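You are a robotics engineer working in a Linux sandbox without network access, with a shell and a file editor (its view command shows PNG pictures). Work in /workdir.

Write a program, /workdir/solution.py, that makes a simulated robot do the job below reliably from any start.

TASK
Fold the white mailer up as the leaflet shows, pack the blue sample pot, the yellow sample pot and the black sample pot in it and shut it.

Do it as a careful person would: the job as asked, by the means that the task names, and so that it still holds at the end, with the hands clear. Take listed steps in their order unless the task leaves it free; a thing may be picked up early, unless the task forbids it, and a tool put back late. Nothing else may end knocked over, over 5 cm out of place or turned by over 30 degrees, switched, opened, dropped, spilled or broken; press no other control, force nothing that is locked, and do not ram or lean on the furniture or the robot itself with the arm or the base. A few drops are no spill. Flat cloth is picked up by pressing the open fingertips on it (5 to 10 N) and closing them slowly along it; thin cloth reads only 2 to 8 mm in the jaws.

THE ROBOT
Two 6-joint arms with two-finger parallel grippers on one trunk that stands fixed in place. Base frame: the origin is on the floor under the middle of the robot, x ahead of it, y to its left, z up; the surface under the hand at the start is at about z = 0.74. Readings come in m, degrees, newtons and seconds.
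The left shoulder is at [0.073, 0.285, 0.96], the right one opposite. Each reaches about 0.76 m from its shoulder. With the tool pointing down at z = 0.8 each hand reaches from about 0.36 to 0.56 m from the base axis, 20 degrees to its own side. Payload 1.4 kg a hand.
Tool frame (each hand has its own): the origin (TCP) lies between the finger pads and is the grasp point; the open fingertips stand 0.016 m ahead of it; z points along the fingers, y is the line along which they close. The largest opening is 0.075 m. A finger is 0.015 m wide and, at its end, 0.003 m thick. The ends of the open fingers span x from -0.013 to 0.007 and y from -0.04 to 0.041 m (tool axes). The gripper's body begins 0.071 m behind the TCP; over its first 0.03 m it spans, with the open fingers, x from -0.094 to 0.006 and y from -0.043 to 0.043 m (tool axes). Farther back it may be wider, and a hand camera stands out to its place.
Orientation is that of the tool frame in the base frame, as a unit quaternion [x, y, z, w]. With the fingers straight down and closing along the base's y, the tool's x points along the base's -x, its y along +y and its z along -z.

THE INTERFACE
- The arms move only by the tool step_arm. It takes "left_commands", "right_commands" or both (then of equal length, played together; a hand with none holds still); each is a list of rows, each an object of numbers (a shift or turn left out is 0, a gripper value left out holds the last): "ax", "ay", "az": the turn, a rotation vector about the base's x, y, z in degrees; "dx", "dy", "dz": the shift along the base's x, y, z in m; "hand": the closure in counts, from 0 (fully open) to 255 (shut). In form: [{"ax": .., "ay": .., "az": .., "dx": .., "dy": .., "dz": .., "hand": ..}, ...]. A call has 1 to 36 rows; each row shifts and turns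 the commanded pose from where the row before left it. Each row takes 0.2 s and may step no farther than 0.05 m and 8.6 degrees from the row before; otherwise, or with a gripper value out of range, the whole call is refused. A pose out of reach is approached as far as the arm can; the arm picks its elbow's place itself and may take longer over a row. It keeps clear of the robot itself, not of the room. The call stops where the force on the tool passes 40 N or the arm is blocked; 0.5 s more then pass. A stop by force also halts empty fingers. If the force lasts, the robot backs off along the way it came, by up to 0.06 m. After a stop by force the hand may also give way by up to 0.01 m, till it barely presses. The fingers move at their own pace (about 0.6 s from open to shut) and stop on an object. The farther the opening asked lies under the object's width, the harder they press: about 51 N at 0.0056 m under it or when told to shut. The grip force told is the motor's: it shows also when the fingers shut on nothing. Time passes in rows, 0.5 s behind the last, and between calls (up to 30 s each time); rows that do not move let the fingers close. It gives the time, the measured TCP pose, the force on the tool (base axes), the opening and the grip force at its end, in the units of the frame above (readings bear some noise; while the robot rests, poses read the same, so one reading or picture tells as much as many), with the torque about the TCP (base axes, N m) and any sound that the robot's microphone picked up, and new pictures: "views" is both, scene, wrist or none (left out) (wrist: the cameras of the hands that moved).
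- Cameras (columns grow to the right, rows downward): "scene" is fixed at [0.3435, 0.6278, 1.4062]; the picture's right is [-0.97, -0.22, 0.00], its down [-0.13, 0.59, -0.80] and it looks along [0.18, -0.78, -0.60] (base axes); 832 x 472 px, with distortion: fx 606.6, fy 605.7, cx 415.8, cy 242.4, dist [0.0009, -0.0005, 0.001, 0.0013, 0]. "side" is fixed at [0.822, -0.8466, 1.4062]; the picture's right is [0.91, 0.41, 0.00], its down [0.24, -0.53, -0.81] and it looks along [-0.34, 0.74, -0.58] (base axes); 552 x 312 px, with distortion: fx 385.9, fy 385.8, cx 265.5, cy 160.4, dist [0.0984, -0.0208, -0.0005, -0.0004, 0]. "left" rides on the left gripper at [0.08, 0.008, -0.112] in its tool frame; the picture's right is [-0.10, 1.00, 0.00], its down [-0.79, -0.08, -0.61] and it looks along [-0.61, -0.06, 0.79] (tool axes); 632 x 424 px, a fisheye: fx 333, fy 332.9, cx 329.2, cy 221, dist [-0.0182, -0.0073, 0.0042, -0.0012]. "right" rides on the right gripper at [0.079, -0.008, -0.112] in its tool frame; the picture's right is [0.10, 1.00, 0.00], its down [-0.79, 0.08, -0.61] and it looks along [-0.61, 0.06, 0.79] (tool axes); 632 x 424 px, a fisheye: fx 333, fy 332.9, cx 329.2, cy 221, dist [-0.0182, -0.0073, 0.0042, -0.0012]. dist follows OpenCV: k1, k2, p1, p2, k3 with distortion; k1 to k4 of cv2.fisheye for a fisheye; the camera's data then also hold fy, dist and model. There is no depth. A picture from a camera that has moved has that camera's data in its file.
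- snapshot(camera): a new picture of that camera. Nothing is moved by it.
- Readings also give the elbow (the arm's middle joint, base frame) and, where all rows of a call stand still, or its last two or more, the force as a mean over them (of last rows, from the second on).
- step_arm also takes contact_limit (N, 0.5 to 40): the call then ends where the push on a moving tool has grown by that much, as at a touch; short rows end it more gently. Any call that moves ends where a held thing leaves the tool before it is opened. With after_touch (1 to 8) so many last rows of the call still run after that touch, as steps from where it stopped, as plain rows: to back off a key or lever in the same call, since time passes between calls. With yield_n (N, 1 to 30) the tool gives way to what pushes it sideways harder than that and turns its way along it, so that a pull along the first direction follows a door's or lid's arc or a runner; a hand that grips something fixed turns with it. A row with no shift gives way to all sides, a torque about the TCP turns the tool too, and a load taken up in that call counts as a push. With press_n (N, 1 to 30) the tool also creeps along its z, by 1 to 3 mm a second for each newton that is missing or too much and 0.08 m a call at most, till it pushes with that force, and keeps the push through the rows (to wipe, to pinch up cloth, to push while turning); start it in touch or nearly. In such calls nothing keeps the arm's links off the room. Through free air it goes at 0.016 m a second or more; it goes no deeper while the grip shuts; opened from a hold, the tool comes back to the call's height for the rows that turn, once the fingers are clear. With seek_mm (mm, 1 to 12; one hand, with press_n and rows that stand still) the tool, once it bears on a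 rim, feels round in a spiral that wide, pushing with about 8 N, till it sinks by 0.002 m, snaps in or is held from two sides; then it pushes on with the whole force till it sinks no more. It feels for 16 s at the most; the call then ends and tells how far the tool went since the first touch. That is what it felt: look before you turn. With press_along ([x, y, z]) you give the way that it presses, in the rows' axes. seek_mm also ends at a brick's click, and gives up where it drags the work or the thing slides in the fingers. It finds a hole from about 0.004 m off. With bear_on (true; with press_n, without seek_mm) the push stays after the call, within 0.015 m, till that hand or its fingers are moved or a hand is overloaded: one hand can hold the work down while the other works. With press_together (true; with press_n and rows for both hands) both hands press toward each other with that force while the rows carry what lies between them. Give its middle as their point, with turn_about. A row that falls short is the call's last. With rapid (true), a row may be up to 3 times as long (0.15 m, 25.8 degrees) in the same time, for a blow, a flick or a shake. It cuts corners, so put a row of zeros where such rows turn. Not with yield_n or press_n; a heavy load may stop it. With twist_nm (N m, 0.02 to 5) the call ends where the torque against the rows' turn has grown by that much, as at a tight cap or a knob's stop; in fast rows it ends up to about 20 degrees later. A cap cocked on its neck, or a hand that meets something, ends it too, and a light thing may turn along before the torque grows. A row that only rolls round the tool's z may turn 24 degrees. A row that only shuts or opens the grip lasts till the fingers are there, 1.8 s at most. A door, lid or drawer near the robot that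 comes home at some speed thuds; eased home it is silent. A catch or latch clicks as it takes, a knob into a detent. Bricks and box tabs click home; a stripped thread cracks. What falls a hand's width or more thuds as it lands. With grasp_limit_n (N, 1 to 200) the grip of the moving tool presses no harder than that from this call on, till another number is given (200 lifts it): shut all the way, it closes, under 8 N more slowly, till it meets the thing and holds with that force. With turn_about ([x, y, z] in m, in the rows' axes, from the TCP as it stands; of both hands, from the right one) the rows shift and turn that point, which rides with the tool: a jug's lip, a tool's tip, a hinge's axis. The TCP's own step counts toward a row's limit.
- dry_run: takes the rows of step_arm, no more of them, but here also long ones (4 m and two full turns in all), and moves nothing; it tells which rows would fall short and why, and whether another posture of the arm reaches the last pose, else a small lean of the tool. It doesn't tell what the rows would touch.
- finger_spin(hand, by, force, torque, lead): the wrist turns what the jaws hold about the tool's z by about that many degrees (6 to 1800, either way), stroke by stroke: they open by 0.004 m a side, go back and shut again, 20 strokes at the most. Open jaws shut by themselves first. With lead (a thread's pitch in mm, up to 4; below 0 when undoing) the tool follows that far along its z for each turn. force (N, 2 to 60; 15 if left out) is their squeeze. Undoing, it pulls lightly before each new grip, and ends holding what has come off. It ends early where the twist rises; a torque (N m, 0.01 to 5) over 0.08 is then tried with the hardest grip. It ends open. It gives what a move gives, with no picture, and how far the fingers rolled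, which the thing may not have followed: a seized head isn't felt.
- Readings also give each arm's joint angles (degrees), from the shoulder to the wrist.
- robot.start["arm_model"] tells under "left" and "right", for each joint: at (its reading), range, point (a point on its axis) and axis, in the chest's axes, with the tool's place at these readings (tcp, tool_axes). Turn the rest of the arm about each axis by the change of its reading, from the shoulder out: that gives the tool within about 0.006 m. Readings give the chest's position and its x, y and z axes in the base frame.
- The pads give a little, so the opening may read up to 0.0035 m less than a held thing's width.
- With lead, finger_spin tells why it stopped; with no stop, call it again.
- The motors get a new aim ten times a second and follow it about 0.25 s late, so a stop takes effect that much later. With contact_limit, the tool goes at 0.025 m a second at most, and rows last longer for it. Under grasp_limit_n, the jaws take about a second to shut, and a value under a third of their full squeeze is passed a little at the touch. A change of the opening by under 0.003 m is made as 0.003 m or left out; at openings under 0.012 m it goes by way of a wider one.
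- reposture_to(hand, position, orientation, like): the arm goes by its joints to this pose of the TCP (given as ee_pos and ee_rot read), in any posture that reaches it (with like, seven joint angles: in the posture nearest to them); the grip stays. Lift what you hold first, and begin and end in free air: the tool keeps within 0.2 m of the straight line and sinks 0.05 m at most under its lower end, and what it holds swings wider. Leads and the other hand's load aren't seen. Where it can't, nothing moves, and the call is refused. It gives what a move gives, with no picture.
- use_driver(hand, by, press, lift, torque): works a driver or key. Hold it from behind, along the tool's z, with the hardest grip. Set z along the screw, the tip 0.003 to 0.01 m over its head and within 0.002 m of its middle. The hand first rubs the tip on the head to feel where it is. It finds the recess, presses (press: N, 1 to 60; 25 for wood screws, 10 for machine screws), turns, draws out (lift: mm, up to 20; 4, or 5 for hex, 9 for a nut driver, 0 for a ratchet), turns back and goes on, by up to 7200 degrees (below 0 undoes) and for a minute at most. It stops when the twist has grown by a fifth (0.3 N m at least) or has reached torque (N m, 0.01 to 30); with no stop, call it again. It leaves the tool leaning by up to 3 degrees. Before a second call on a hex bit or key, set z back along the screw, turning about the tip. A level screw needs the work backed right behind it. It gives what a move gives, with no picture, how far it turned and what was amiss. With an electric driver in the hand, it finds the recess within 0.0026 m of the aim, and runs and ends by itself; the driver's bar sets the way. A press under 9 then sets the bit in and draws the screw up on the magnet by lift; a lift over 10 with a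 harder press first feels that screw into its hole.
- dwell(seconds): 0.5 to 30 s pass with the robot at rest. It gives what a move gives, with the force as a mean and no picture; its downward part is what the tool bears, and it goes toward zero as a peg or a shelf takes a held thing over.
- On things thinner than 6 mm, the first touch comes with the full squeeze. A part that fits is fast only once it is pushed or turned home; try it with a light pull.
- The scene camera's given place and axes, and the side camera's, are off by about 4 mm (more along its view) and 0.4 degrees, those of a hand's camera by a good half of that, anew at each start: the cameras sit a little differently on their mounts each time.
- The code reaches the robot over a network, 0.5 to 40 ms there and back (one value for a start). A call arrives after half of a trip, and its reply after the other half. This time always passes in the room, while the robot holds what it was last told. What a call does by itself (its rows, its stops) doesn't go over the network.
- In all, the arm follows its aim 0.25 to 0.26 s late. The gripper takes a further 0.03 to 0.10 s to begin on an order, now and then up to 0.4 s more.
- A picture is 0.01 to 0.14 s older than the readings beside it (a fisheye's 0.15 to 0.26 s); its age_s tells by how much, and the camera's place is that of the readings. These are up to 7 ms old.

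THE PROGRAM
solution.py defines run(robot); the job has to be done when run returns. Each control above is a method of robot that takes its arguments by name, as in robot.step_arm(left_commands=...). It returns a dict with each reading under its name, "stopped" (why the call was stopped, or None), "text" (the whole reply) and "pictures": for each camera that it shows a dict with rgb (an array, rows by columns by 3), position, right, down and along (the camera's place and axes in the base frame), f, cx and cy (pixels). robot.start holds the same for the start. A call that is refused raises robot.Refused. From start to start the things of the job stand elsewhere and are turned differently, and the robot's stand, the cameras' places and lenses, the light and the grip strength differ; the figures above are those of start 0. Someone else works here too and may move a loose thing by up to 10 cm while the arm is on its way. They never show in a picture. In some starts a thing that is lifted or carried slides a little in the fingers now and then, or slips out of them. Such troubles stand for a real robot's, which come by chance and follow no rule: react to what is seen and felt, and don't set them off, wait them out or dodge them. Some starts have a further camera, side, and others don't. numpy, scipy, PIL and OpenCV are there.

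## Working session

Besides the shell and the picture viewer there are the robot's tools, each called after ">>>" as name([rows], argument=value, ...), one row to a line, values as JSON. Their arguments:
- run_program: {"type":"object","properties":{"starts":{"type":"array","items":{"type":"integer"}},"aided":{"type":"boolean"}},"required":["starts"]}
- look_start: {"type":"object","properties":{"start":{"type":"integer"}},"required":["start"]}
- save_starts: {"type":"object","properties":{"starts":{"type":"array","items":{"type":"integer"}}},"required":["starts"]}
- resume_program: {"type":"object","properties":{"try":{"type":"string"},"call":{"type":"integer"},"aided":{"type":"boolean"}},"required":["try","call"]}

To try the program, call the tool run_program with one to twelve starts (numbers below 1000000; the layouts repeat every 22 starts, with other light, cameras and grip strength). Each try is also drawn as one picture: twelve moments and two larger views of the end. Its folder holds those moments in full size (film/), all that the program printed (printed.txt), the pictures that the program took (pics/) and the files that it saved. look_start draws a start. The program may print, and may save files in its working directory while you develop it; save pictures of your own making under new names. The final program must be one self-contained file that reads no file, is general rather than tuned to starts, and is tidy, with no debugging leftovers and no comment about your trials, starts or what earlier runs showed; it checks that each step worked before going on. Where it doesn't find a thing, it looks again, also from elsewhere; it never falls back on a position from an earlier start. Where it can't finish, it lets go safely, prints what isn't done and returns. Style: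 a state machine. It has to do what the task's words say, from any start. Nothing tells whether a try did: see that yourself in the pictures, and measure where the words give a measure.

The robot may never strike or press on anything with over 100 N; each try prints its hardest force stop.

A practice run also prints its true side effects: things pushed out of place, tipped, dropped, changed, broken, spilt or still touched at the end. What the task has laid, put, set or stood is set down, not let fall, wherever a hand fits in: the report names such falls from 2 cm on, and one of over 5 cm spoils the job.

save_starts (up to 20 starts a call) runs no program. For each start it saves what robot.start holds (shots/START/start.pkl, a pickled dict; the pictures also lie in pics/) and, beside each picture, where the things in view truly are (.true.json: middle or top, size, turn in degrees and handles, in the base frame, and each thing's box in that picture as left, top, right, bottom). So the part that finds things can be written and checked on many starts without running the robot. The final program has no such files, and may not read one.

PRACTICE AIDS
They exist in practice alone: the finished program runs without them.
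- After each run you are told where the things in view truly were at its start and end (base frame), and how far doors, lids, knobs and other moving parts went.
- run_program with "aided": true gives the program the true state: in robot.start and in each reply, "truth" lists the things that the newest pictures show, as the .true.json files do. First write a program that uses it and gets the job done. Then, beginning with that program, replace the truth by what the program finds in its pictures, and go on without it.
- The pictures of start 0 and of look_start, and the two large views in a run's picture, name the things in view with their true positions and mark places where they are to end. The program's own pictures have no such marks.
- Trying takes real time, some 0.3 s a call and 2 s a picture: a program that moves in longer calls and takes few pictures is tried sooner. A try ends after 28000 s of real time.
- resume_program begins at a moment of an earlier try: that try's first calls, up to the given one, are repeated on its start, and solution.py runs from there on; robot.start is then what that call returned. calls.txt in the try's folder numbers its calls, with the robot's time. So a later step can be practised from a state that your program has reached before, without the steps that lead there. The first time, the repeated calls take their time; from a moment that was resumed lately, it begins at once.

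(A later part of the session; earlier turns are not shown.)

>>> run_program(starts=[160,161,162,163,164,165,166,167,168,169,170,171])

```text
start 160: the program ran to its end; ended at 889 s after 479 calls; force stops 0; side effects: none; picture: runs/122_start160/film.png
truly, at the start (base frame, m): white mailer middle [0.449, -0.068, 0.741], turned -14.0 degrees; blue sample pot middle [0.325, 0.289, 0.752], turned 78.0 degrees; white mailer inside top [0.45, -0.064, 0.743], turned -14.0 degrees; yellow sample pot middle [0.414, -0.277, 0.752], turned 77.0 degrees; black sample pot middle [0.347, -0.359, 0.752], turned -148.0 degrees; white mailer left inner wall middle [0.261, -0.02, 0.741], turned to 0.0 degrees (shut 90.0, open 0.0); white mailer left wall top middle [0.294, -0.029, 0.741], turned to 0.0 degrees (shut 90.0, open 0.0); white mailer left back ear middle [0.358, 0.05, 0.741], turned to 0.0 degrees (shut 90.0, open 0.0); white mailer left outer wall middle [0.328, -0.037, 0.741], turned to 0.0 degrees (shut 90.0, open 0.0); white mailer left front ear middle [0.313, -0.128, 0.741], turned to -0.0 degrees (shut 90.0, open 0.0); white mailer left lid wing middle [0.392, 0.138, 0.741], turned to 0.0 degrees (shut 90.0, open 0.0); white mailer front wall middle [0.427, -0.158, 0.741], turned to 0.0 degrees (shut 90.0, open 0.0); white mailer back wall middle [0.472, 0.023, 0.741], turned to -0.0 degrees (shut 90.0, open 0.0); white mailer lid middle [0.494, 0.111, 0.741], turned to -0.0 degrees (shut 90.0, open 0.0); white mailer right front ear middle [0.541, -0.185, 0.741], turned to -0.0 degrees (shut 90.0, open 0.0); white mailer tuck flap middle [0.515, 0.196, 0.741], turned to -0.0 degrees (shut 90.0, open 0.0)
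truly, at the end (base frame, m): white mailer middle [0.449, 0.043, 0.741], turned -80.0 degrees; blue sample pot middle [0.463, 0.074, 0.755], turned 93.0 degrees; white mailer inside top [0.453, 0.044, 0.743], turned -80.0 degrees; yellow sample pot middle [0.478, 0.02, 0.755], turned 82.0 degrees; black sample pot middle [0.427, 0.04, 0.755], turned -125.0 degrees; white mailer left wall top middle [0.434, 0.132, 0.805], turned to 80.1 degrees (shut 90.0, open 0.0); white mailer left front ear middle [0.4, 0.126, 0.772], turned to 89.5 degrees (shut 90.0, open 0.0); white mailer left outer wall middle [0.433, 0.135, 0.773], turned to 89.6 degrees (shut 90.0, open 0.0); white mailer left inner wall middle [0.434, 0.128, 0.775], turned to 99.1 degrees (shut 90.0, open 0.0); white mailer left lid wing middle [0.436, 0.119, 0.779], turned to 103.2 degrees (shut 90.0, open 0.0); white mailer left back ear middle [0.467, 0.137, 0.771], turned to 89.6 degrees (shut 90.0, open 0.0); white mailer lid middle [0.449, 0.043, 0.802], turned to 91.1 degrees (shut 90.0, open 0.0); white mailer front wall middle [0.388, 0.033, 0.773], turned to 89.3 degrees (shut 90.0, open 0.0); white mailer tuck flap middle [0.391, 0.033, 0.772], turned to 88.5 degrees (shut 90.0, open 0.0); white mailer right front ear middle [0.43, -0.052, 0.772], turned to 89.5 degrees (shut 90.0, open 0.0); white mailer right wall top middle [0.464, -0.046, 0.805], turned to 80.2 degrees (shut 90.0, open 0.0)
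truly, parts that move: white mailer left inner wall turns from 90 (shut) to 0 (open) degrees: 0 at the start, 0 to 110.6 on the way, 99.1 at the end; white mailer left wall top turns from 90 (shut) to 0 (open) degrees: 0 at the start, 0 to 97.9 on the way, 80.1 at the end; white mailer left back ear turns from 90 (shut) to 0 (open) degrees: 0 at the start, 0 to 152.2 on the way, 89.6 at the end; white mailer left outer wall turns from 90 (shut) to 0 (open) degrees: 0 at the start, 0 to 90.4 on the way, 89.6 at the end; white mailer left front ear turns from 90 (shut) to 0 (open) degrees: -0 at the start, -28.3 to 151.4 on the way, 89.5 at the end; white mailer left lid wing turns from 90 (shut) to 0 (open) degrees: 0 at the start, 0 to 172 on the way, 103.2 at the end; white mailer front wall turns from 90 (shut) to 0 (open) degrees: 0 at the start, 0 to 148.6 on the way, 89.3 at the end; white mailer back wall turns from 90 (shut) to 0 (open) degrees: -0 at the start, -0.4 to 91.2 on the way, 91.1 at the end
The mailer is folded, packed and shut.

start 161: the program ran to its end; ended at 860 s after 470 calls; force stops 0; side effects: none; picture: runs/122_start161/film.png
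truly, at the start (base frame, m): white mailer middle [0.431, 0.142, 0.741], turned -103.0 degrees; blue sample pot middle [0.529, 0.451, 0.752], turned 55.0 degrees; white mailer inside top [0.435, 0.141, 0.743], turned -103.0 degrees; yellow sample pot middle [0.501, -0.094, 0.752], turned 172.0 degrees; black sample pot middle [0.678, -0.238, 0.752], turned -1.0 degrees; white mailer left front ear middle [0.369, 0.277, 0.741], turned to -0.0 degrees (shut 90.0, open 0.0); white mailer front wall middle [0.341, 0.163, 0.741], turned to 0.0 degrees (shut 90.0, open 0.0); white mailer left outer wall middle [0.46, 0.263, 0.741], turned to 0.0 degrees (shut 90.0, open 0.0); white mailer left wall top middle [0.468, 0.297, 0.741], turned to 0.0 degrees (shut 90.0, open 0.0); white mailer left inner wall middle [0.476, 0.331, 0.741], turned to 0.0 degrees (shut 90.0, open 0.0); white mailer right front ear middle [0.315, 0.049, 0.741], turned to -0.0 degrees (shut 90.0, open 0.0); white mailer right outer wall middle [0.402, 0.02, 0.741], turned to 0.0 degrees (shut 90.0, open 0.0); white mailer left back ear middle [0.547, 0.235, 0.741], turned to 0.0 degrees (shut 90.0, open 0.0); white mailer back wall middle [0.522, 0.12, 0.741], turned to -0.0 degrees (shut 90.0, open 0.0); white mailer right wall top middle [0.394, -0.014, 0.741], turned to 0.0 degrees (shut 90.0, open 0.0); white mailer right back ear middle [0.493, 0.006, 0.741], turned to 0.0 degrees (shut 90.0, open 0.0)
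truly, at the end (base frame, m): white mailer middle [0.458, 0.069, 0.741], turned -82.0 degrees; blue sample pot middle [0.469, 0.096, 0.755], turned 48.0 degrees; white mailer inside top [0.462, 0.07, 0.743], turned -82.0 degrees; yellow sample pot middle [0.473, 0.042, 0.755], turned 151.0 degrees; white mailer left wall top middle [0.446, 0.158, 0.805], turned to 80.9 degrees (shut 90.0, open 0.0); white mailer left front ear middle [0.412, 0.154, 0.772], turned to 89.5 degrees (shut 90.0, open 0.0); white mailer left outer wall middle [0.445, 0.162, 0.773], turned to 89.6 degrees (shut 90.0, open 0.0); white mailer left inner wall middle [0.446, 0.155, 0.775], turned to 98.4 degrees (shut 90.0, open 0.0); white mailer left lid wing middle [0.448, 0.145, 0.779], turned to 103.2 degrees (shut 90.0, open 0.0); white mailer left back ear middle [0.479, 0.163, 0.771], turned to 89.6 degrees (shut 90.0, open 0.0); white mailer lid middle [0.458, 0.069, 0.802], turned to 91.0 degrees (shut 90.0, open 0.0); white mailer front wall middle [0.396, 0.061, 0.773], turned to 89.2 degrees (shut 90.0, open 0.0); white mailer tuck flap middle [0.399, 0.061, 0.772], turned to 88.6 degrees (shut 90.0, open 0.0); white mailer right front ear middle [0.435, -0.025, 0.772], turned to 89.5 degrees (shut 90.0, open 0.0); white mailer right wall top middle [0.47, -0.02, 0.805], turned to 80.6 degrees (shut 90.0, open 0.0); white mailer right outer wall middle [0.47, -0.024, 0.773], turned to 89.6 degrees (shut 90.0, open 0.0)
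truly, parts that move: white mailer left front ear turns from 90 (shut) to 0 (open) degrees: -0 at the start, -27.8 to 150.4 on the way, 89.5 at the end; white mailer front wall turns from 90 (shut) to 0 (open) degrees: 0 at the start, 0 to 148 on the way, 89.2 at the end; white mailer left outer wall turns from 90 (shut) to 0 (open) degrees: 0 at the start, 0 to 90.4 on the way, 89.6 at the end; white mailer left wall top turns from 90 (shut) to 0 (open) degrees: 0 at the start, 0 to 98.2 on the way, 80.9 at the end; white mailer left inner wall turns from 90 (shut) to 0 (open) degrees: 0 at the start, 0 to 107.7 on the way, 98.4 at the end; white mailer right front ear turns from 90 (shut) to 0 (open) degrees: -0 at the start, -27.8 to 148 on the way, 89.5 at the end; white mailer right outer wall turns from 90 (shut) to 0 (open) degrees: 0 at the start, -0.4 to 90.4 on the way, 89.6 at the end; white mailer left back ear turns from 90 (shut) to 0 (open) degrees: 0 at the start, 0 to 154.4 on the way, 89.6 at the end
The mailer is folded, packed and shut.

start 162: the program ran to its end; ended at 894 s after 489 calls; force stops 0; side effects: none; picture: runs/122_start162/film.png
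truly, at the start (base frame, m): white mailer middle [0.543, 0.158, 0.741], turned 87.0 degrees; blue sample pot middle [0.393, 0.35, 0.752], turned 178.0 degrees; white mailer inside top [0.539, 0.158, 0.743], turned 87.0 degrees; yellow sample pot middle [0.659, -0.275, 0.752], turned 171.0 degrees; black sample pot middle [0.451, -0.215, 0.752], turned -127.0 degrees; white mailer lid middle [0.358, 0.167, 0.741], turned to -0.0 degrees (shut 90.0, open 0.0); white mailer tuck flap middle [0.271, 0.171, 0.741], turned to -0.0 degrees (shut 90.0, open 0.0); white mailer back wall middle [0.45, 0.162, 0.741], turned to -0.0 degrees (shut 90.0, open 0.0); white mailer left lid wing middle [0.353, 0.061, 0.741], turned to 0.0 degrees (shut 90.0, open 0.0); white mailer right lid wing middle [0.362, 0.272, 0.741], turned to 0.0 degrees (shut 90.0, open 0.0); white mailer left back ear middle [0.446, 0.045, 0.741], turned to 0.0 degrees (shut 90.0, open 0.0); white mailer right back ear middle [0.456, 0.28, 0.741], turned to 0.0 degrees (shut 90.0, open 0.0); white mailer left outer wall middle [0.537, 0.033, 0.741], turned to 0.0 degrees (shut 90.0, open 0.0); white mailer right outer wall middle [0.548, 0.283, 0.741], turned to 0.0 degrees (shut 90.0, open 0.0); white mailer left wall top middle [0.535, -0.002, 0.741], turned to 0.0 degrees (shut 90.0, open 0.0); white mailer right wall top middle [0.55, 0.318, 0.741], turned to 0.0 degrees (shut 90.0, open 0.0)
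truly, at the end (base frame, m): white mailer middle [0.444, 0.053, 0.741], turned -82.0 degrees; blue sample pot middle [0.459, 0.083, 0.755], turned 177.0 degrees; white mailer inside top [0.448, 0.054, 0.743], turned -82.0 degrees; yellow sample pot middle [0.464, 0.027, 0.755], turned 175.0 degrees; white mailer left wall top middle [0.432, 0.143, 0.805], turned to 81.4 degrees (shut 90.0, open 0.0); white mailer left front ear middle [0.398, 0.138, 0.772], turned to 89.5 degrees (shut 90.0, open 0.0); white mailer left outer wall middle [0.432, 0.146, 0.773], turned to 89.6 degrees (shut 90.0, open 0.0); white mailer left inner wall middle [0.433, 0.139, 0.775], turned to 97.9 degrees (shut 90.0, open 0.0); white mailer left lid wing middle [0.434, 0.129, 0.779], turned to 103.2 degrees (shut 90.0, open 0.0); white mailer left back ear middle [0.465, 0.147, 0.771], turned to 89.6 degrees (shut 90.0, open 0.0); white mailer right front ear middle [0.422, -0.041, 0.772], turned to 89.5 degrees (shut 90.0, open 0.0); white mailer right wall top middle [0.456, -0.036, 0.805], turned to 81.0 degrees (shut 90.0, open 0.0); white mailer lid middle [0.445, 0.053, 0.802], turned to 91.1 degrees (shut 90.0, open 0.0); white mailer front wall middle [0.383, 0.045, 0.773], turned to 89.2 degrees (shut 90.0, open 0.0); white mailer tuck flap middle [0.386, 0.045, 0.772], turned to 88.5 degrees (shut 90.0, open 0.0); white mailer right outer wall middle [0.457, -0.039, 0.773], turned to 89.6 degrees (shut 90.0, open 0.0)
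truly, parts that move: white mailer lid turns from 90 (shut) to 0 (open) degrees: -0 at the start, -1.6 to 91.1 on the way, 91.1 at the end; white mailer tuck flap turns from 90 (shut) to 0 (open) degrees: -0 at the start, -0 to 115.2 on the way, 88.5 at the end; white mailer back wall turns from 90 (shut) to 0 (open) degrees: -0 at the start, -0.3 to 91.2 on the way, 91.2 at the end; white mailer left lid wing turns from 90 (shut) to 0 (open) degrees: 0 at the start, 0 to 172 on the way, 103.2 at the end; white mailer right lid wing turns from 90 (shut) to 0 (open) degrees: 0 at the start, -2.6 to 172 on the way, 103.3 at the end; white mailer left back ear turns from 90 (shut) to 0 (open) degrees: 0 at the start, 0 to 154.3 on the way, 89.6 at the end; white mailer right back ear turns from 90 (shut) to 0 (open) degrees: 0 at the start, 0 to 153.5 on the way, 89.6 at the end; white mailer left outer wall turns from 90 (shut) to 0 (open) degrees: 0 at the start, -0.4 to 90.4 on the way, 89.6 at the end
The mailer is folded, packed and shut.

start 163: the program ran to its end; ended at 839 s after 455 calls; force stops 0; side effects: none; picture: runs/122_start163/film.png
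truly, at the start (base frame, m): white mailer middle [0.367, -0.077, 0.741], turned -57.0 degrees; blue sample pot middle [0.37, 0.309, 0.752], turned -81.0 degrees; white mailer inside top [0.37, -0.074, 0.743], turned -57.0 degrees; yellow sample pot middle [0.583, -0.261, 0.752], turned -25.0 degrees; black sample pot middle [0.548, -0.378, 0.752], turned 2.0 degrees; white mailer left outer wall middle [0.298, 0.028, 0.741], turned to 0.0 degrees (shut 90.0, open 0.0); white mailer left wall top middle [0.279, 0.057, 0.741], turned to 0.0 degrees (shut 90.0, open 0.0); white mailer left inner wall middle [0.26, 0.086, 0.741], turned to 0.0 degrees (shut 90.0, open 0.0); white mailer left front ear middle [0.226, -0.029, 0.741], turned to -0.0 degrees (shut 90.0, open 0.0); white mailer right front ear middle [0.355, -0.225, 0.741], turned to -0.0 degrees (shut 90.0, open 0.0); white mailer left back ear middle [0.379, 0.072, 0.741], turned to 0.0 degrees (shut 90.0, open 0.0); white mailer front wall middle [0.29, -0.128, 0.741], turned to 0.0 degrees (shut 90.0, open 0.0); white mailer right outer wall middle [0.436, -0.181, 0.741], turned to 0.0 degrees (shut 90.0, open 0.0); white mailer right wall top middle [0.455, -0.21, 0.741], turned to 0.0 degrees (shut 90.0, open 0.0); white mailer right inner wall middle [0.474, -0.239, 0.741], turned to 0.0 degrees (shut 90.0, open 0.0); white mailer back wall middle [0.445, -0.025, 0.741], turned to -0.0 degrees (shut 90.0, open 0.0)
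truly, at the end (base frame, m): white mailer middle [0.451, 0.047, 0.741], turned -81.0 degrees; blue sample pot middle [0.465, 0.079, 0.755], turned -74.0 degrees; white mailer inside top [0.455, 0.047, 0.743], turned -81.0 degrees; yellow sample pot middle [0.473, 0.02, 0.755], turned -22.0 degrees; black sample pot middle [0.426, 0.043, 0.755], turned 23.0 degrees; white mailer left wall top middle [0.436, 0.136, 0.805], turned to 80.8 degrees (shut 90.0, open 0.0); white mailer left front ear middle [0.402, 0.13, 0.772], turned to 89.5 degrees (shut 90.0, open 0.0); white mailer left outer wall middle [0.436, 0.139, 0.773], turned to 89.6 degrees (shut 90.0, open 0.0); white mailer left inner wall middle [0.437, 0.132, 0.775], turned to 98.5 degrees (shut 90.0, open 0.0); white mailer left lid wing middle [0.439, 0.122, 0.779], turned to 103.2 degrees (shut 90.0, open 0.0); white mailer left back ear middle [0.469, 0.141, 0.771], turned to 89.6 degrees (shut 90.0, open 0.0); white mailer lid middle [0.451, 0.047, 0.802], turned to 91.0 degrees (shut 90.0, open 0.0); white mailer front wall middle [0.39, 0.037, 0.773], turned to 89.2 degrees (shut 90.0, open 0.0); white mailer tuck flap middle [0.393, 0.037, 0.772], turned to 88.6 degrees (shut 90.0, open 0.0); white mailer right wall top middle [0.466, -0.042, 0.805], turned to 80.5 degrees (shut 90.0, open 0.0); white mailer right outer wall middle [0.466, -0.046, 0.773], turned to 89.6 degrees (shut 90.0, open 0.0)
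truly, parts that move: white mailer left outer wall turns from 90 (shut) to 0 (open) degrees: 0 at the start, 0 to 90.4 on the way, 89.6 at the end; white mailer left wall top turns from 90 (shut) to 0 (open) degrees: 0 at the start, 0 to 98.1 on the way, 80.8 at the end; white mailer left inner wall turns from 90 (shut) to 0 (open) degrees: 0 at the start, 0 to 110.1 on the way, 98.5 at the end; white mailer left front ear turns from 90 (shut) to 0 (open) degrees: -0 at the start, -22.3 to 151 on the way, 89.5 at the end; white mailer right front ear turns from 90 (shut) to 0 (open) degrees: -0 at the start, -22.3 to 150.3 on the way, 89.5 at the end; white mailer left back ear turns from 90 (shut) to 0 (open) degrees: 0 at the start, 0 to 153.7 on the way, 89.6 at the end; white mailer front wall turns from 90 (shut) to 0 (open) degrees: 0 at the start, 0 to 146.1 on the way, 89.2 at the end; white mailer right outer wall turns from 90 (shut) to 0 (open) degrees: 0 at the start, 0 to 90.4 on the way, 89.6 at the end
The mailer is folded, packed and shut.

start 164: the program ran to its end; ended at 911 s after 503 calls; force stops 0; side effects: none; picture: runs/122_start164/film.png
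truly, at the start (base frame, m): white mailer middle [0.412, -0.077, 0.741], turned -106.0 degrees; blue sample pot middle [0.348, 0.216, 0.752], turned -41.0 degrees; white mailer inside top [0.416, -0.078, 0.743], turned -106.0 degrees; yellow sample pot middle [0.345, -0.417, 0.752], turned -160.0 degrees; black sample pot middle [0.464, -0.329, 0.752], turned -159.0 degrees; white mailer left front ear middle [0.357, 0.062, 0.741], turned to -0.0 degrees (shut 90.0, open 0.0); white mailer front wall middle [0.323, -0.051, 0.741], turned to 0.0 degrees (shut 90.0, open 0.0); white mailer right inner wall middle [0.357, -0.263, 0.741], turned to 0.0 degrees (shut 90.0, open 0.0); white mailer right wall top middle [0.367, -0.23, 0.741], turned to 0.0 degrees (shut 90.0, open 0.0); white mailer left outer wall middle [0.447, 0.043, 0.741], turned to 0.0 degrees (shut 90.0, open 0.0); white mailer right outer wall middle [0.377, -0.197, 0.741], turned to 0.0 degrees (shut 90.0, open 0.0); white mailer right front ear middle [0.291, -0.164, 0.741], turned to -0.0 degrees (shut 90.0, open 0.0); white mailer left wall top middle [0.457, 0.077, 0.741], turned to 0.0 degrees (shut 90.0, open 0.0); white mailer left inner wall middle [0.466, 0.109, 0.741], turned to 0.0 degrees (shut 90.0, open 0.0); white mailer right back ear middle [0.467, -0.215, 0.741], turned to 0.0 degrees (shut 90.0, open 0.0); white mailer left back ear middle [0.533, 0.01, 0.741], turned to 0.0 degrees (shut 90.0, open 0.0)
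truly, at the end (base frame, m): white mailer middle [0.446, 0.062, 0.741], turned -80.0 degrees; blue sample pot middle [0.456, 0.093, 0.755], turned -13.0 degrees; white mailer inside top [0.45, 0.062, 0.743], turned -80.0 degrees; black sample pot middle [0.419, 0.054, 0.755], turned -142.0 degrees; white mailer left wall top middle [0.43, 0.15, 0.805], turned to 81.0 degrees (shut 90.0, open 0.0); white mailer left front ear middle [0.397, 0.144, 0.772], turned to 89.5 degrees (shut 90.0, open 0.0); white mailer left outer wall middle [0.43, 0.154, 0.773], turned to 89.6 degrees (shut 90.0, open 0.0); white mailer left inner wall middle [0.431, 0.147, 0.775], turned to 98.3 degrees (shut 90.0, open 0.0); white mailer left lid wing middle [0.433, 0.137, 0.779], turned to 103.3 degrees (shut 90.0, open 0.0); white mailer left back ear middle [0.463, 0.156, 0.771], turned to 89.6 degrees (shut 90.0, open 0.0); white mailer lid middle [0.447, 0.062, 0.802], turned to 91.0 degrees (shut 90.0, open 0.0); white mailer front wall middle [0.385, 0.051, 0.773], turned to 89.2 degrees (shut 90.0, open 0.0); white mailer tuck flap middle [0.388, 0.051, 0.772], turned to 88.6 degrees (shut 90.0, open 0.0); white mailer right front ear middle [0.428, -0.033, 0.772], turned to 89.5 degrees (shut 90.0, open 0.0); white mailer right wall top middle [0.462, -0.027, 0.805], turned to 81.2 degrees (shut 90.0, open 0.0); white mailer back wall middle [0.506, 0.072, 0.773], turned to 91.2 degrees (shut 90.0, open 0.0)
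truly, parts that move: white mailer left front ear turns from 90 (shut) to 0 (open) degrees: -0 at the start, -28.6 to 150.6 on the way, 89.5 at the end; white mailer front wall turns from 90 (shut) to 0 (open) degrees: 0 at the start, 0 to 148.7 on the way, 89.2 at the end; white mailer right inner wall turns from 90 (shut) to 0 (open) degrees: 0 at the start, -0.1 to 110.3 on the way, 98.1 at the end; white mailer right wall top turns from 90 (shut) to 0 (open) degrees: 0 at the start, -0.1 to 98.1 on the way, 81.2 at the end; white mailer left outer wall turns from 90 (shut) to 0 (open) degrees: 0 at the start, 0 to 90.4 on the way, 89.6 at the end; white mailer right outer wall turns from 90 (shut) to 0 (open) degrees: 0 at the start, 0 to 90.4 on the way, 89.6 at the end; white mailer right front ear turns from 90 (shut) to 0 (open) degrees: -0 at the start, -28.6 to 147.4 on the way, 89.5 at the end; white mailer left wall top turns from 90 (shut) to 0 (open) degrees: 0 at the start, 0 to 96.9 on the way, 81 at the end
raise_front_wall: the front wall does not stay up
The mailer is folded, packed and shut.

start 165: the program ran to its end; ended at 832 s after 451 calls; force stops 0; side effects: none; picture: runs/122_start165/film.png
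truly, at the start (base frame, m): white mailer middle [0.419, -0.021, 0.741], turned 11.0 degrees; blue sample pot middle [0.412, 0.362, 0.752], turned -56.0 degrees; white mailer inside top [0.418, -0.017, 0.743], turned 11.0 degrees; yellow sample pot middle [0.439, -0.28, 0.752], turned 80.0 degrees; black sample pot middle [0.346, -0.315, 0.752], turned -11.0 degrees; white mailer left front ear middle [0.322, -0.134, 0.741], turned to -0.0 degrees (shut 90.0, open 0.0); white mailer front wall middle [0.437, -0.112, 0.741], turned to 0.0 degrees (shut 90.0, open 0.0); white mailer left back ear middle [0.286, 0.046, 0.741], turned to 0.0 degrees (shut 90.0, open 0.0); white mailer left outer wall middle [0.296, -0.045, 0.741], turned to 0.0 degrees (shut 90.0, open 0.0); white mailer left wall top middle [0.262, -0.052, 0.741], turned to 0.0 degrees (shut 90.0, open 0.0); white mailer left lid wing middle [0.279, 0.14, 0.741], turned to 0.0 degrees (shut 90.0, open 0.0); white mailer left inner wall middle [0.229, -0.059, 0.741], turned to 0.0 degrees (shut 90.0, open 0.0); white mailer back wall middle [0.401, 0.07, 0.741], turned to -0.0 degrees (shut 90.0, open 0.0); white mailer lid middle [0.383, 0.16, 0.741], turned to -0.0 degrees (shut 90.0, open 0.0); white mailer right front ear middle [0.552, -0.088, 0.741], turned to -0.0 degrees (shut 90.0, open 0.0); white mailer tuck flap middle [0.366, 0.246, 0.741], turned to -0.0 degrees (shut 90.0, open 0.0)
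truly, at the end (base frame, m): white mailer middle [0.447, 0.044, 0.741], turned -83.0 degrees; blue sample pot middle [0.467, 0.073, 0.755], turned -58.0 degrees; white mailer inside top [0.451, 0.044, 0.743], turned -83.0 degrees; yellow sample pot middle [0.473, 0.021, 0.755], turned 81.0 degrees; black sample pot middle [0.423, 0.043, 0.755], turned 3.0 degrees; white mailer left wall top middle [0.436, 0.133, 0.805], turned to 80.3 degrees (shut 90.0, open 0.0); white mailer left front ear middle [0.402, 0.129, 0.772], turned to 89.5 degrees (shut 90.0, open 0.0); white mailer left outer wall middle [0.436, 0.137, 0.773], turned to 89.6 degrees (shut 90.0, open 0.0); white mailer left inner wall middle [0.437, 0.13, 0.775], turned to 99.0 degrees (shut 90.0, open 0.0); white mailer left lid wing middle [0.438, 0.12, 0.779], turned to 103.2 degrees (shut 90.0, open 0.0); white mailer left back ear middle [0.469, 0.137, 0.771], turned to 89.6 degrees (shut 90.0, open 0.0); white mailer lid middle [0.448, 0.044, 0.802], turned to 91.0 degrees (shut 90.0, open 0.0); white mailer front wall middle [0.386, 0.036, 0.773], turned to 89.2 degrees (shut 90.0, open 0.0); white mailer tuck flap middle [0.389, 0.037, 0.772], turned to 88.6 degrees (shut 90.0, open 0.0); white mailer right front ear middle [0.424, -0.05, 0.772], turned to 89.5 degrees (shut 90.0, open 0.0); white mailer right wall top middle [0.459, -0.046, 0.805], turned to 80.0 degrees (shut 90.0, open 0.0)
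truly, parts that move: white mailer left front ear turns from 90 (shut) to 0 (open) degrees: -0 at the start, -28 to 150.3 on the way, 89.5 at the end; white mailer front wall turns from 90 (shut) to 0 (open) degrees: 0 at the start, 0 to 148.5 on the way, 89.2 at the end; white mailer left back ear turns from 90 (shut) to 0 (open) degrees: 0 at the start, 0 to 153.9 on the way, 89.6 at the end; white mailer left outer wall turns from 90 (shut) to 0 (open) degrees: 0 at the start, 0 to 90.4 on the way, 89.6 at the end; white mailer left wall top turns from 90 (shut) to 0 (open) degrees: 0 at the start, 0 to 98.3 on the way, 80.3 at the end; white mailer left lid wing turns from 90 (shut) to 0 (open) degrees: 0 at the start, 0 to 172 on the way, 103.2 at the end; white mailer left inner wall turns from 90 (shut) to 0 (open) degrees: 0 at the start, 0 to 110.5 on the way, 99 at the end; white mailer back wall turns from 90 (shut) to 0 (open) degrees: -0 at the start, -0.2 to 91.2 on the way, 91.2 at the end
The mailer is folded, packed and shut.

start 166: the program ran to its end; ended at 960 s after 555 calls; force stops 1, the hardest at 40 N; side effects: none; picture: runs/122_start166/film.png
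truly, at the start (base frame, m): white mailer middle [0.444, 0.037, 0.741], turned -73.0 degrees; blue sample pot middle [0.575, 0.356, 0.752], turned 16.0 degrees; white mailer inside top [0.447, 0.038, 0.743], turned -73.0 degrees; yellow sample pot middle [0.63, -0.191, 0.752], turned -87.0 degrees; black sample pot middle [0.718, -0.178, 0.752], turned 21.0 degrees; white mailer left outer wall middle [0.408, 0.157, 0.741], turned to 0.0 degrees (shut 90.0, open 0.0); white mailer left wall top middle [0.398, 0.191, 0.741], turned to 0.0 degrees (shut 90.0, open 0.0); white mailer left front ear middle [0.322, 0.124, 0.741], turned to -0.0 degrees (shut 90.0, open 0.0); white mailer left inner wall middle [0.388, 0.223, 0.741], turned to 0.0 degrees (shut 90.0, open 0.0); white mailer left back ear middle [0.498, 0.176, 0.741], turned to 0.0 degrees (shut 90.0, open 0.0); white mailer front wall middle [0.355, 0.011, 0.741], turned to 0.0 degrees (shut 90.0, open 0.0); white mailer back wall middle [0.533, 0.064, 0.741], turned to -0.0 degrees (shut 90.0, open 0.0); white mailer left lid wing middle [0.591, 0.191, 0.741], turned to 0.0 degrees (shut 90.0, open 0.0); white mailer right front ear middle [0.389, -0.101, 0.741], turned to -0.0 degrees (shut 90.0, open 0.0); white mailer lid middle [0.62, 0.09, 0.741], turned to -0.0 degrees (shut 90.0, open 0.0); white mailer right outer wall middle [0.479, -0.083, 0.741], turned to 0.0 degrees (shut 90.0, open 0.0)
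truly, at the end (base frame, m): white mailer middle [0.455, 0.049, 0.741], turned -80.0 degrees; blue sample pot middle [0.467, 0.082, 0.755], turned 22.0 degrees; white mailer inside top [0.459, 0.05, 0.743], turned -80.0 degrees; black sample pot middle [0.429, 0.043, 0.755], turned 21.0 degrees; white mailer left wall top middle [0.44, 0.138, 0.805], turned to 82.2 degrees (shut 90.0, open 0.0); white mailer left front ear middle [0.406, 0.132, 0.772], turned to 89.5 degrees (shut 90.0, open 0.0); white mailer left outer wall middle [0.439, 0.141, 0.773], turned to 89.6 degrees (shut 90.0, open 0.0); white mailer left inner wall middle [0.44, 0.134, 0.774], turned to 97.1 degrees (shut 90.0, open 0.0); white mailer left lid wing middle [0.442, 0.125, 0.779], turned to 103.2 degrees (shut 90.0, open 0.0); white mailer left back ear middle [0.473, 0.143, 0.771], turned to 89.6 degrees (shut 90.0, open 0.0); white mailer lid middle [0.455, 0.049, 0.802], turned to 91.0 degrees (shut 90.0, open 0.0); white mailer front wall middle [0.393, 0.039, 0.773], turned to 89.2 degrees (shut 90.0, open 0.0); white mailer tuck flap middle [0.396, 0.039, 0.772], turned to 88.6 degrees (shut 90.0, open 0.0); white mailer right front ear middle [0.436, -0.046, 0.772], turned to 89.5 degrees (shut 90.0, open 0.0); white mailer right wall top middle [0.47, -0.04, 0.805], turned to 81.0 degrees (shut 90.0, open 0.0); white mailer right outer wall middle [0.47, -0.043, 0.773], turned to 89.6 degrees (shut 90.0, open 0.0)
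truly, parts that move: white mailer left outer wall turns from 90 (shut) to 0 (open) degrees: 0 at the start, -2.1 to 90.4 on the way, 89.6 at the end; white mailer left wall top turns from 90 (shut) to 0 (open) degrees: 0 at the start, 0 to 98.1 on the way, 82.2 at the end; white mailer left front ear turns from 90 (shut) to 0 (open) degrees: -0 at the start, -24.8 to 146.7 on the way, 89.5 at the end; white mailer left inner wall turns from 90 (shut) to 0 (open) degrees: 0 at the start, 0 to 110 on the way, 97.1 at the end; white mailer left back ear turns from 90 (shut) to 0 (open) degrees: 0 at the start, 0 to 153.6 on the way, 89.6 at the end; white mailer front wall turns from 90 (shut) to 0 (open) degrees: 0 at the start, 0 to 147 on the way, 89.2 at the end; white mailer back wall turns from 90 (shut) to 0 (open) degrees: -0 at the start, -0.4 to 91.2 on the way, 91.2 at the end; white mailer left lid wing turns from 90 (shut) to 0 (open) degrees: 0 at the start, 0 to 172 on the way, 103.2 at the end
turn_blank: stopped in row 2 (right hand): the force on the tool passed its limit at 40 N (the readings are from after the stop); the commanded pose is now the measured one
pack_pots: the yellow pot is not in the jaws
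The mailer is folded, packed and shut.

start 167: the program ran to its end; ended at 845 s after 464 calls; force stops 0; side effects: none; picture: runs/122_start167/film.png
truly, at the start (base frame, m): white mailer middle [0.372, -0.089, 0.741], turned -84.0 degrees; blue sample pot middle [0.261, 0.186, 0.752], turned 117.0 degrees; white mailer inside top [0.376, -0.089, 0.743], turned -84.0 degrees; yellow sample pot middle [0.3, -0.402, 0.752], turned 123.0 degrees; black sample pot middle [0.395, -0.406, 0.752], turned 128.0 degrees; white mailer left front ear middle [0.268, 0.018, 0.741], turned to -0.0 degrees (shut 90.0, open 0.0); white mailer left outer wall middle [0.358, 0.035, 0.741], turned to 0.0 degrees (shut 90.0, open 0.0); white mailer right inner wall middle [0.392, -0.282, 0.741], turned to 0.0 degrees (shut 90.0, open 0.0); white mailer left wall top middle [0.355, 0.07, 0.741], turned to 0.0 degrees (shut 90.0, open 0.0); white mailer front wall middle [0.279, -0.099, 0.741], turned to 0.0 degrees (shut 90.0, open 0.0); white mailer left inner wall middle [0.351, 0.104, 0.741], turned to 0.0 degrees (shut 90.0, open 0.0); white mailer right wall top middle [0.389, -0.248, 0.741], turned to 0.0 degrees (shut 90.0, open 0.0); white mailer right outer wall middle [0.385, -0.214, 0.741], turned to 0.0 degrees (shut 90.0, open 0.0); white mailer right front ear middle [0.293, -0.216, 0.741], turned to -0.0 degrees (shut 90.0, open 0.0); white mailer left back ear middle [0.45, 0.037, 0.741], turned to 0.0 degrees (shut 90.0, open 0.0); white mailer right back ear middle [0.475, -0.196, 0.741], turned to 0.0 degrees (shut 90.0, open 0.0)
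truly, at the end (base frame, m): white mailer middle [0.447, 0.06, 0.741], turned -91.0 degrees; blue sample pot middle [0.461, 0.092, 0.755], turned 176.0 degrees; white mailer inside top [0.451, 0.06, 0.743], turned -91.0 degrees; yellow sample pot middle [0.461, 0.032, 0.755], turned 144.0 degrees; black sample pot middle [0.419, 0.062, 0.755], turned 144.0 degrees; white mailer left wall top middle [0.449, 0.15, 0.805], turned to 82.4 degrees (shut 90.0, open 0.0); white mailer left front ear middle [0.414, 0.151, 0.772], turned to 89.5 degrees (shut 90.0, open 0.0); white mailer left outer wall middle [0.449, 0.154, 0.773], turned to 89.6 degrees (shut 90.0, open 0.0); white mailer left inner wall middle [0.449, 0.147, 0.774], turned to 96.9 degrees (shut 90.0, open 0.0); white mailer left lid wing middle [0.449, 0.137, 0.779], turned to 103.2 degrees (shut 90.0, open 0.0); white mailer left back ear middle [0.482, 0.15, 0.771], turned to 89.6 degrees (shut 90.0, open 0.0); white mailer front wall middle [0.385, 0.061, 0.773], turned to 89.2 degrees (shut 90.0, open 0.0); white mailer tuck flap middle [0.388, 0.061, 0.772], turned to 88.5 degrees (shut 90.0, open 0.0); white mailer lid middle [0.447, 0.06, 0.802], turned to 91.1 degrees (shut 90.0, open 0.0); white mailer right wall top middle [0.446, -0.03, 0.805], turned to 80.0 degrees (shut 90.0, open 0.0); white mailer right front ear middle [0.411, -0.029, 0.772], turned to 89.5 degrees (shut 90.0, open 0.0)
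truly, parts that move: white mailer left front ear turns from 90 (shut) to 0 (open) degrees: -0 at the start, -25.1 to 149.5 on the way, 89.5 at the end; white mailer left outer wall turns from 90 (shut) to 0 (open) degrees: 0 at the start, 0 to 90.4 on the way, 89.6 at the end; white mailer right inner wall turns from 90 (shut) to 0 (open) degrees: 0 at the start, -0.1 to 105.5 on the way, 99.2 at the end; white mailer left wall top turns from 90 (shut) to 0 (open) degrees: 0 at the start, 0 to 98.4 on the way, 82.4 at the end; white mailer front wall turns from 90 (shut) to 0 (open) degrees: 0 at the start, 0 to 147 on the way, 89.2 at the end; white mailer left inner wall turns from 90 (shut) to 0 (open) degrees: 0 at the start, -0.1 to 110 on the way, 96.9 at the end; white mailer right wall top turns from 90 (shut) to 0 (open) degrees: 0 at the start, 0 to 98.3 on the way, 80 at the end; white mailer right outer wall turns from 90 (shut) to 0 (open) degrees: 0 at the start, 0 to 90.4 on the way, 89.6 at the end
The mailer is folded, packed and shut.

start 168: the program ran to its end; ended at 812 s after 434 calls; force stops 0; side effects: none; picture: runs/122_start168/film.png
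truly, at the start (base frame, m): white mailer middle [0.505, 0.151, 0.741], turned 147.0 degrees; blue sample pot middle [0.425, 0.481, 0.752], turned 77.0 degrees; white mailer inside top [0.503, 0.148, 0.743], turned 147.0 degrees; yellow sample pot middle [0.349, -0.338, 0.752], turned -98.0 degrees; black sample pot middle [0.583, -0.19, 0.752], turned 148.0 degrees; white mailer right wall top middle [0.371, 0.238, 0.741], turned to 0.0 degrees (shut 90.0, open 0.0); white mailer right back ear middle [0.356, 0.138, 0.741], turned to 0.0 degrees (shut 90.0, open 0.0); white mailer right inner wall middle [0.342, 0.257, 0.741], turned to 0.0 degrees (shut 90.0, open 0.0); white mailer right outer wall middle [0.4, 0.219, 0.741], turned to 0.0 degrees (shut 90.0, open 0.0); white mailer right lid wing middle [0.315, 0.053, 0.741], turned to 0.0 degrees (shut 90.0, open 0.0); white mailer right front ear middle [0.457, 0.292, 0.741], turned to -0.0 degrees (shut 90.0, open 0.0); white mailer back wall middle [0.454, 0.073, 0.741], turned to -0.0 degrees (shut 90.0, open 0.0); white mailer lid middle [0.404, -0.004, 0.741], turned to -0.0 degrees (shut 90.0, open 0.0); white mailer front wall middle [0.555, 0.229, 0.741], turned to 0.0 degrees (shut 90.0, open 0.0); white mailer tuck flap middle [0.356, -0.077, 0.741], turned to -0.0 degrees (shut 90.0, open 0.0); white mailer left back ear middle [0.553, 0.01, 0.741], turned to 0.0 degrees (shut 90.0, open 0.0)
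truly, at the end (base frame, m): white mailer middle [0.461, 0.054, 0.741], turned -80.0 degrees; blue sample pot middle [0.475, 0.088, 0.755], turned 60.0 degrees; white mailer inside top [0.465, 0.055, 0.743], turned -80.0 degrees; yellow sample pot middle [0.487, 0.035, 0.755], turned -80.0 degrees; black sample pot middle [0.437, 0.051, 0.755], turned 147.0 degrees; white mailer left wall top middle [0.445, 0.143, 0.805], turned to 80.7 degrees (shut 90.0, open 0.0); white mailer left front ear middle [0.411, 0.137, 0.772], turned to 89.5 degrees (shut 90.0, open 0.0); white mailer left outer wall middle [0.445, 0.146, 0.773], turned to 89.6 degrees (shut 90.0, open 0.0); white mailer left inner wall middle [0.446, 0.139, 0.775], turned to 98.5 degrees (shut 90.0, open 0.0); white mailer left lid wing middle [0.448, 0.13, 0.779], turned to 103.2 degrees (shut 90.0, open 0.0); white mailer left back ear middle [0.478, 0.149, 0.771], turned to 89.6 degrees (shut 90.0, open 0.0); white mailer lid middle [0.461, 0.054, 0.802], turned to 91.0 degrees (shut 90.0, open 0.0); white mailer front wall middle [0.4, 0.044, 0.773], turned to 89.2 degrees (shut 90.0, open 0.0); white mailer tuck flap middle [0.403, 0.044, 0.772], turned to 88.6 degrees (shut 90.0, open 0.0); white mailer right front ear middle [0.442, -0.041, 0.772], turned to 89.5 degrees (shut 90.0, open 0.0); white mailer right wall top middle [0.476, -0.035, 0.805], turned to 82.2 degrees (shut 90.0, open 0.0)
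truly, parts that move: white mailer right wall top turns from 90 (shut) to 0 (open) degrees: 0 at the start, 0 to 98.2 on the way, 82.2 at the end; white mailer right back ear turns from 90 (shut) to 0 (open) degrees: 0 at the start, 0 to 153.6 on the way, 89.6 at the end; white mailer right inner wall turns from 90 (shut) to 0 (open) degrees: 0 at the start, -0.1 to 108 on the way, 97.1 at the end; white mailer right outer wall turns from 90 (shut) to 0 (open) degrees: 0 at the start, 0 to 90.4 on the way, 89.6 at the end; white mailer right lid wing turns from 90 (shut) to 0 (open) degrees: 0 at the start, -0.1 to 172 on the way, 103.3 at the end; white mailer right front ear turns from 90 (shut) to 0 (open) degrees: -0 at the start, -28.1 to 151.1 on the way, 89.5 at the end; white mailer back wall turns from 90 (shut) to 0 (open) degrees: -0 at the start, -0.2 to 91.2 on the way, 91.2 at the end; white mailer lid turns from 90 (shut) to 0 (open) degrees: -0 at the start, -1.7 to 91 on the way, 91 at the end
The mailer is folded, packed and shut.

start 169: the program ran to its end; ended at 852 s after 461 calls; force stops 0; side effects: none; picture: runs/122_start169/film.png
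truly, at the start (base frame, m): white mailer middle [0.462, -0.026, 0.741], turned -42.0 degrees; blue sample pot middle [0.417, 0.255, 0.752], turned 78.0 degrees; white mailer inside top [0.465, -0.023, 0.743], turned -42.0 degrees; yellow sample pot middle [0.507, -0.317, 0.752], turned 128.0 degrees; black sample pot middle [0.338, -0.285, 0.752], turned -110.0 degrees; white mailer left inner wall middle [0.319, 0.104, 0.741], turned to 0.0 degrees (shut 90.0, open 0.0); white mailer left wall top middle [0.344, 0.081, 0.741], turned to 0.0 degrees (shut 90.0, open 0.0); white mailer left outer wall middle [0.37, 0.058, 0.741], turned to 0.0 degrees (shut 90.0, open 0.0); white mailer left front ear middle [0.314, -0.015, 0.741], turned to -0.0 degrees (shut 90.0, open 0.0); white mailer left back ear middle [0.437, 0.121, 0.741], turned to 0.0 degrees (shut 90.0, open 0.0); white mailer left lid wing middle [0.509, 0.182, 0.741], turned to 0.0 degrees (shut 90.0, open 0.0); white mailer front wall middle [0.4, -0.095, 0.741], turned to 0.0 degrees (shut 90.0, open 0.0); white mailer back wall middle [0.525, 0.043, 0.741], turned to -0.0 degrees (shut 90.0, open 0.0); white mailer lid middle [0.587, 0.11, 0.741], turned to -0.0 degrees (shut 90.0, open 0.0); white mailer right outer wall middle [0.555, -0.11, 0.741], turned to 0.0 degrees (shut 90.0, open 0.0); white mailer right front ear middle [0.488, -0.173, 0.741], turned to -0.0 degrees (shut 90.0, open 0.0)
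truly, at the end (base frame, m): white mailer middle [0.447, 0.04, 0.741], turned -81.0 degrees; blue sample pot middle [0.461, 0.071, 0.755], turned 95.0 degrees; white mailer inside top [0.451, 0.04, 0.743], turned -81.0 degrees; yellow sample pot middle [0.474, 0.016, 0.755], turned 138.0 degrees; black sample pot middle [0.421, 0.037, 0.755], turned -102.0 degrees; white mailer left wall top middle [0.432, 0.129, 0.805], turned to 81.5 degrees (shut 90.0, open 0.0); white mailer left front ear middle [0.398, 0.123, 0.772], turned to 89.5 degrees (shut 90.0, open 0.0); white mailer left outer wall middle [0.432, 0.132, 0.773], turned to 89.6 degrees (shut 90.0, open 0.0); white mailer left inner wall middle [0.433, 0.125, 0.774], turned to 97.7 degrees (shut 90.0, open 0.0); white mailer left lid wing middle [0.435, 0.115, 0.779], turned to 103.2 degrees (shut 90.0, open 0.0); white mailer left back ear middle [0.465, 0.134, 0.771], turned to 89.6 degrees (shut 90.0, open 0.0); white mailer right front ear middle [0.427, -0.055, 0.772], turned to 89.5 degrees (shut 90.0, open 0.0); white mailer lid middle [0.447, 0.04, 0.802], turned to 91.1 degrees (shut 90.0, open 0.0); white mailer right wall top middle [0.461, -0.05, 0.805], turned to 81.1 degrees (shut 90.0, open 0.0); white mailer front wall middle [0.385, 0.03, 0.773], turned to 89.3 degrees (shut 90.0, open 0.0); white mailer tuck flap middle [0.388, 0.03, 0.772], turned to 88.5 degrees (shut 90.0, open 0.0)
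truly, parts that move: white mailer left inner wall turns from 90 (shut) to 0 (open) degrees: 0 at the start, -0.1 to 110.7 on the way, 97.7 at the end; white mailer left wall top turns from 90 (shut) to 0 (open) degrees: 0 at the start, -0.1 to 99.2 on the way, 81.5 at the end; white mailer left outer wall turns from 90 (shut) to 0 (open) degrees: 0 at the start, 0 to 90.4 on the way, 89.6 at the end; white mailer left front ear turns from 90 (shut) to 0 (open) degrees: -0 at the start, -25.1 to 146.6 on the way, 89.5 at the end; white mailer left back ear turns from 90 (shut) to 0 (open) degrees: 0 at the start, 0 to 153.9 on the way, 89.6 at the end; white mailer left lid wing turns from 90 (shut) to 0 (open) degrees: 0 at the start, 0 to 172 on the way, 103.2 at the end; white mailer front wall turns from 90 (shut) to 0 (open) degrees: 0 at the start, 0 to 147.1 on the way, 89.3 at the end; white mailer back wall turns from 90 (shut) to 0 (open) degrees: -0 at the start, -0.5 to 91.2 on the way, 91.2 at the end
The mailer is folded, packed and shut.

start 170: the program ran to its end; ended at 870 s after 466 calls; force stops 0; side effects: none; picture: runs/122_start170/film.png
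truly, at the start (base frame, m): white mailer middle [0.488, -0.087, 0.741], turned -17.0 degrees; blue sample pot middle [0.256, 0.108, 0.752], turned 177.0 degrees; white mailer inside top [0.489, -0.084, 0.743], turned -17.0 degrees; yellow sample pot middle [0.372, -0.419, 0.752], turned -121.0 degrees; black sample pot middle [0.571, -0.359, 0.752], turned 36.0 degrees; white mailer left inner wall middle [0.303, -0.031, 0.741], turned to 0.0 degrees (shut 90.0, open 0.0); white mailer left wall top middle [0.335, -0.041, 0.741], turned to 0.0 degrees (shut 90.0, open 0.0); white mailer left outer wall middle [0.369, -0.051, 0.741], turned to 0.0 degrees (shut 90.0, open 0.0); white mailer left back ear middle [0.403, 0.035, 0.741], turned to 0.0 degrees (shut 90.0, open 0.0); white mailer left front ear middle [0.349, -0.141, 0.741], turned to -0.0 degrees (shut 90.0, open 0.0); white mailer left lid wing middle [0.441, 0.121, 0.741], turned to 0.0 degrees (shut 90.0, open 0.0); white mailer back wall middle [0.515, 0.002, 0.741], turned to -0.0 degrees (shut 90.0, open 0.0); white mailer front wall middle [0.461, -0.176, 0.741], turned to 0.0 degrees (shut 90.0, open 0.0); white mailer lid middle [0.542, 0.089, 0.741], turned to -0.0 degrees (shut 90.0, open 0.0); white mailer tuck flap middle [0.568, 0.173, 0.741], turned to -0.0 degrees (shut 90.0, open 0.0); white mailer right back ear middle [0.627, -0.034, 0.741], turned to 0.0 degrees (shut 90.0, open 0.0)
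truly, at the end (base frame, m): white mailer middle [0.453, 0.058, 0.741], turned -84.0 degrees; blue sample pot middle [0.473, 0.087, 0.755], turned -98.0 degrees; white mailer inside top [0.457, 0.058, 0.743], turned -84.0 degrees; black sample pot middle [0.429, 0.054, 0.755], turned 52.0 degrees; white mailer left wall top middle [0.443, 0.147, 0.805], turned to 80.6 degrees (shut 90.0, open 0.0); white mailer left front ear middle [0.409, 0.143, 0.772], turned to 89.5 degrees (shut 90.0, open 0.0); white mailer left outer wall middle [0.443, 0.15, 0.773], turned to 89.6 degrees (shut 90.0, open 0.0); white mailer left inner wall middle [0.444, 0.143, 0.775], turned to 98.7 degrees (shut 90.0, open 0.0); white mailer left lid wing middle [0.445, 0.134, 0.779], turned to 103.2 degrees (shut 90.0, open 0.0); white mailer left back ear middle [0.476, 0.151, 0.771], turned to 89.6 degrees (shut 90.0, open 0.0); white mailer lid middle [0.453, 0.058, 0.802], turned to 91.0 degrees (shut 90.0, open 0.0); white mailer front wall middle [0.391, 0.051, 0.773], turned to 89.2 degrees (shut 90.0, open 0.0); white mailer tuck flap middle [0.394, 0.051, 0.772], turned to 88.6 degrees (shut 90.0, open 0.0); white mailer right front ear middle [0.429, -0.036, 0.772], turned to 89.5 degrees (shut 90.0, open 0.0); white mailer right wall top middle [0.463, -0.032, 0.805], turned to 81.5 degrees (shut 90.0, open 0.0); white mailer right outer wall middle [0.463, -0.035, 0.773], turned to 89.6 degrees (shut 90.0, open 0.0)
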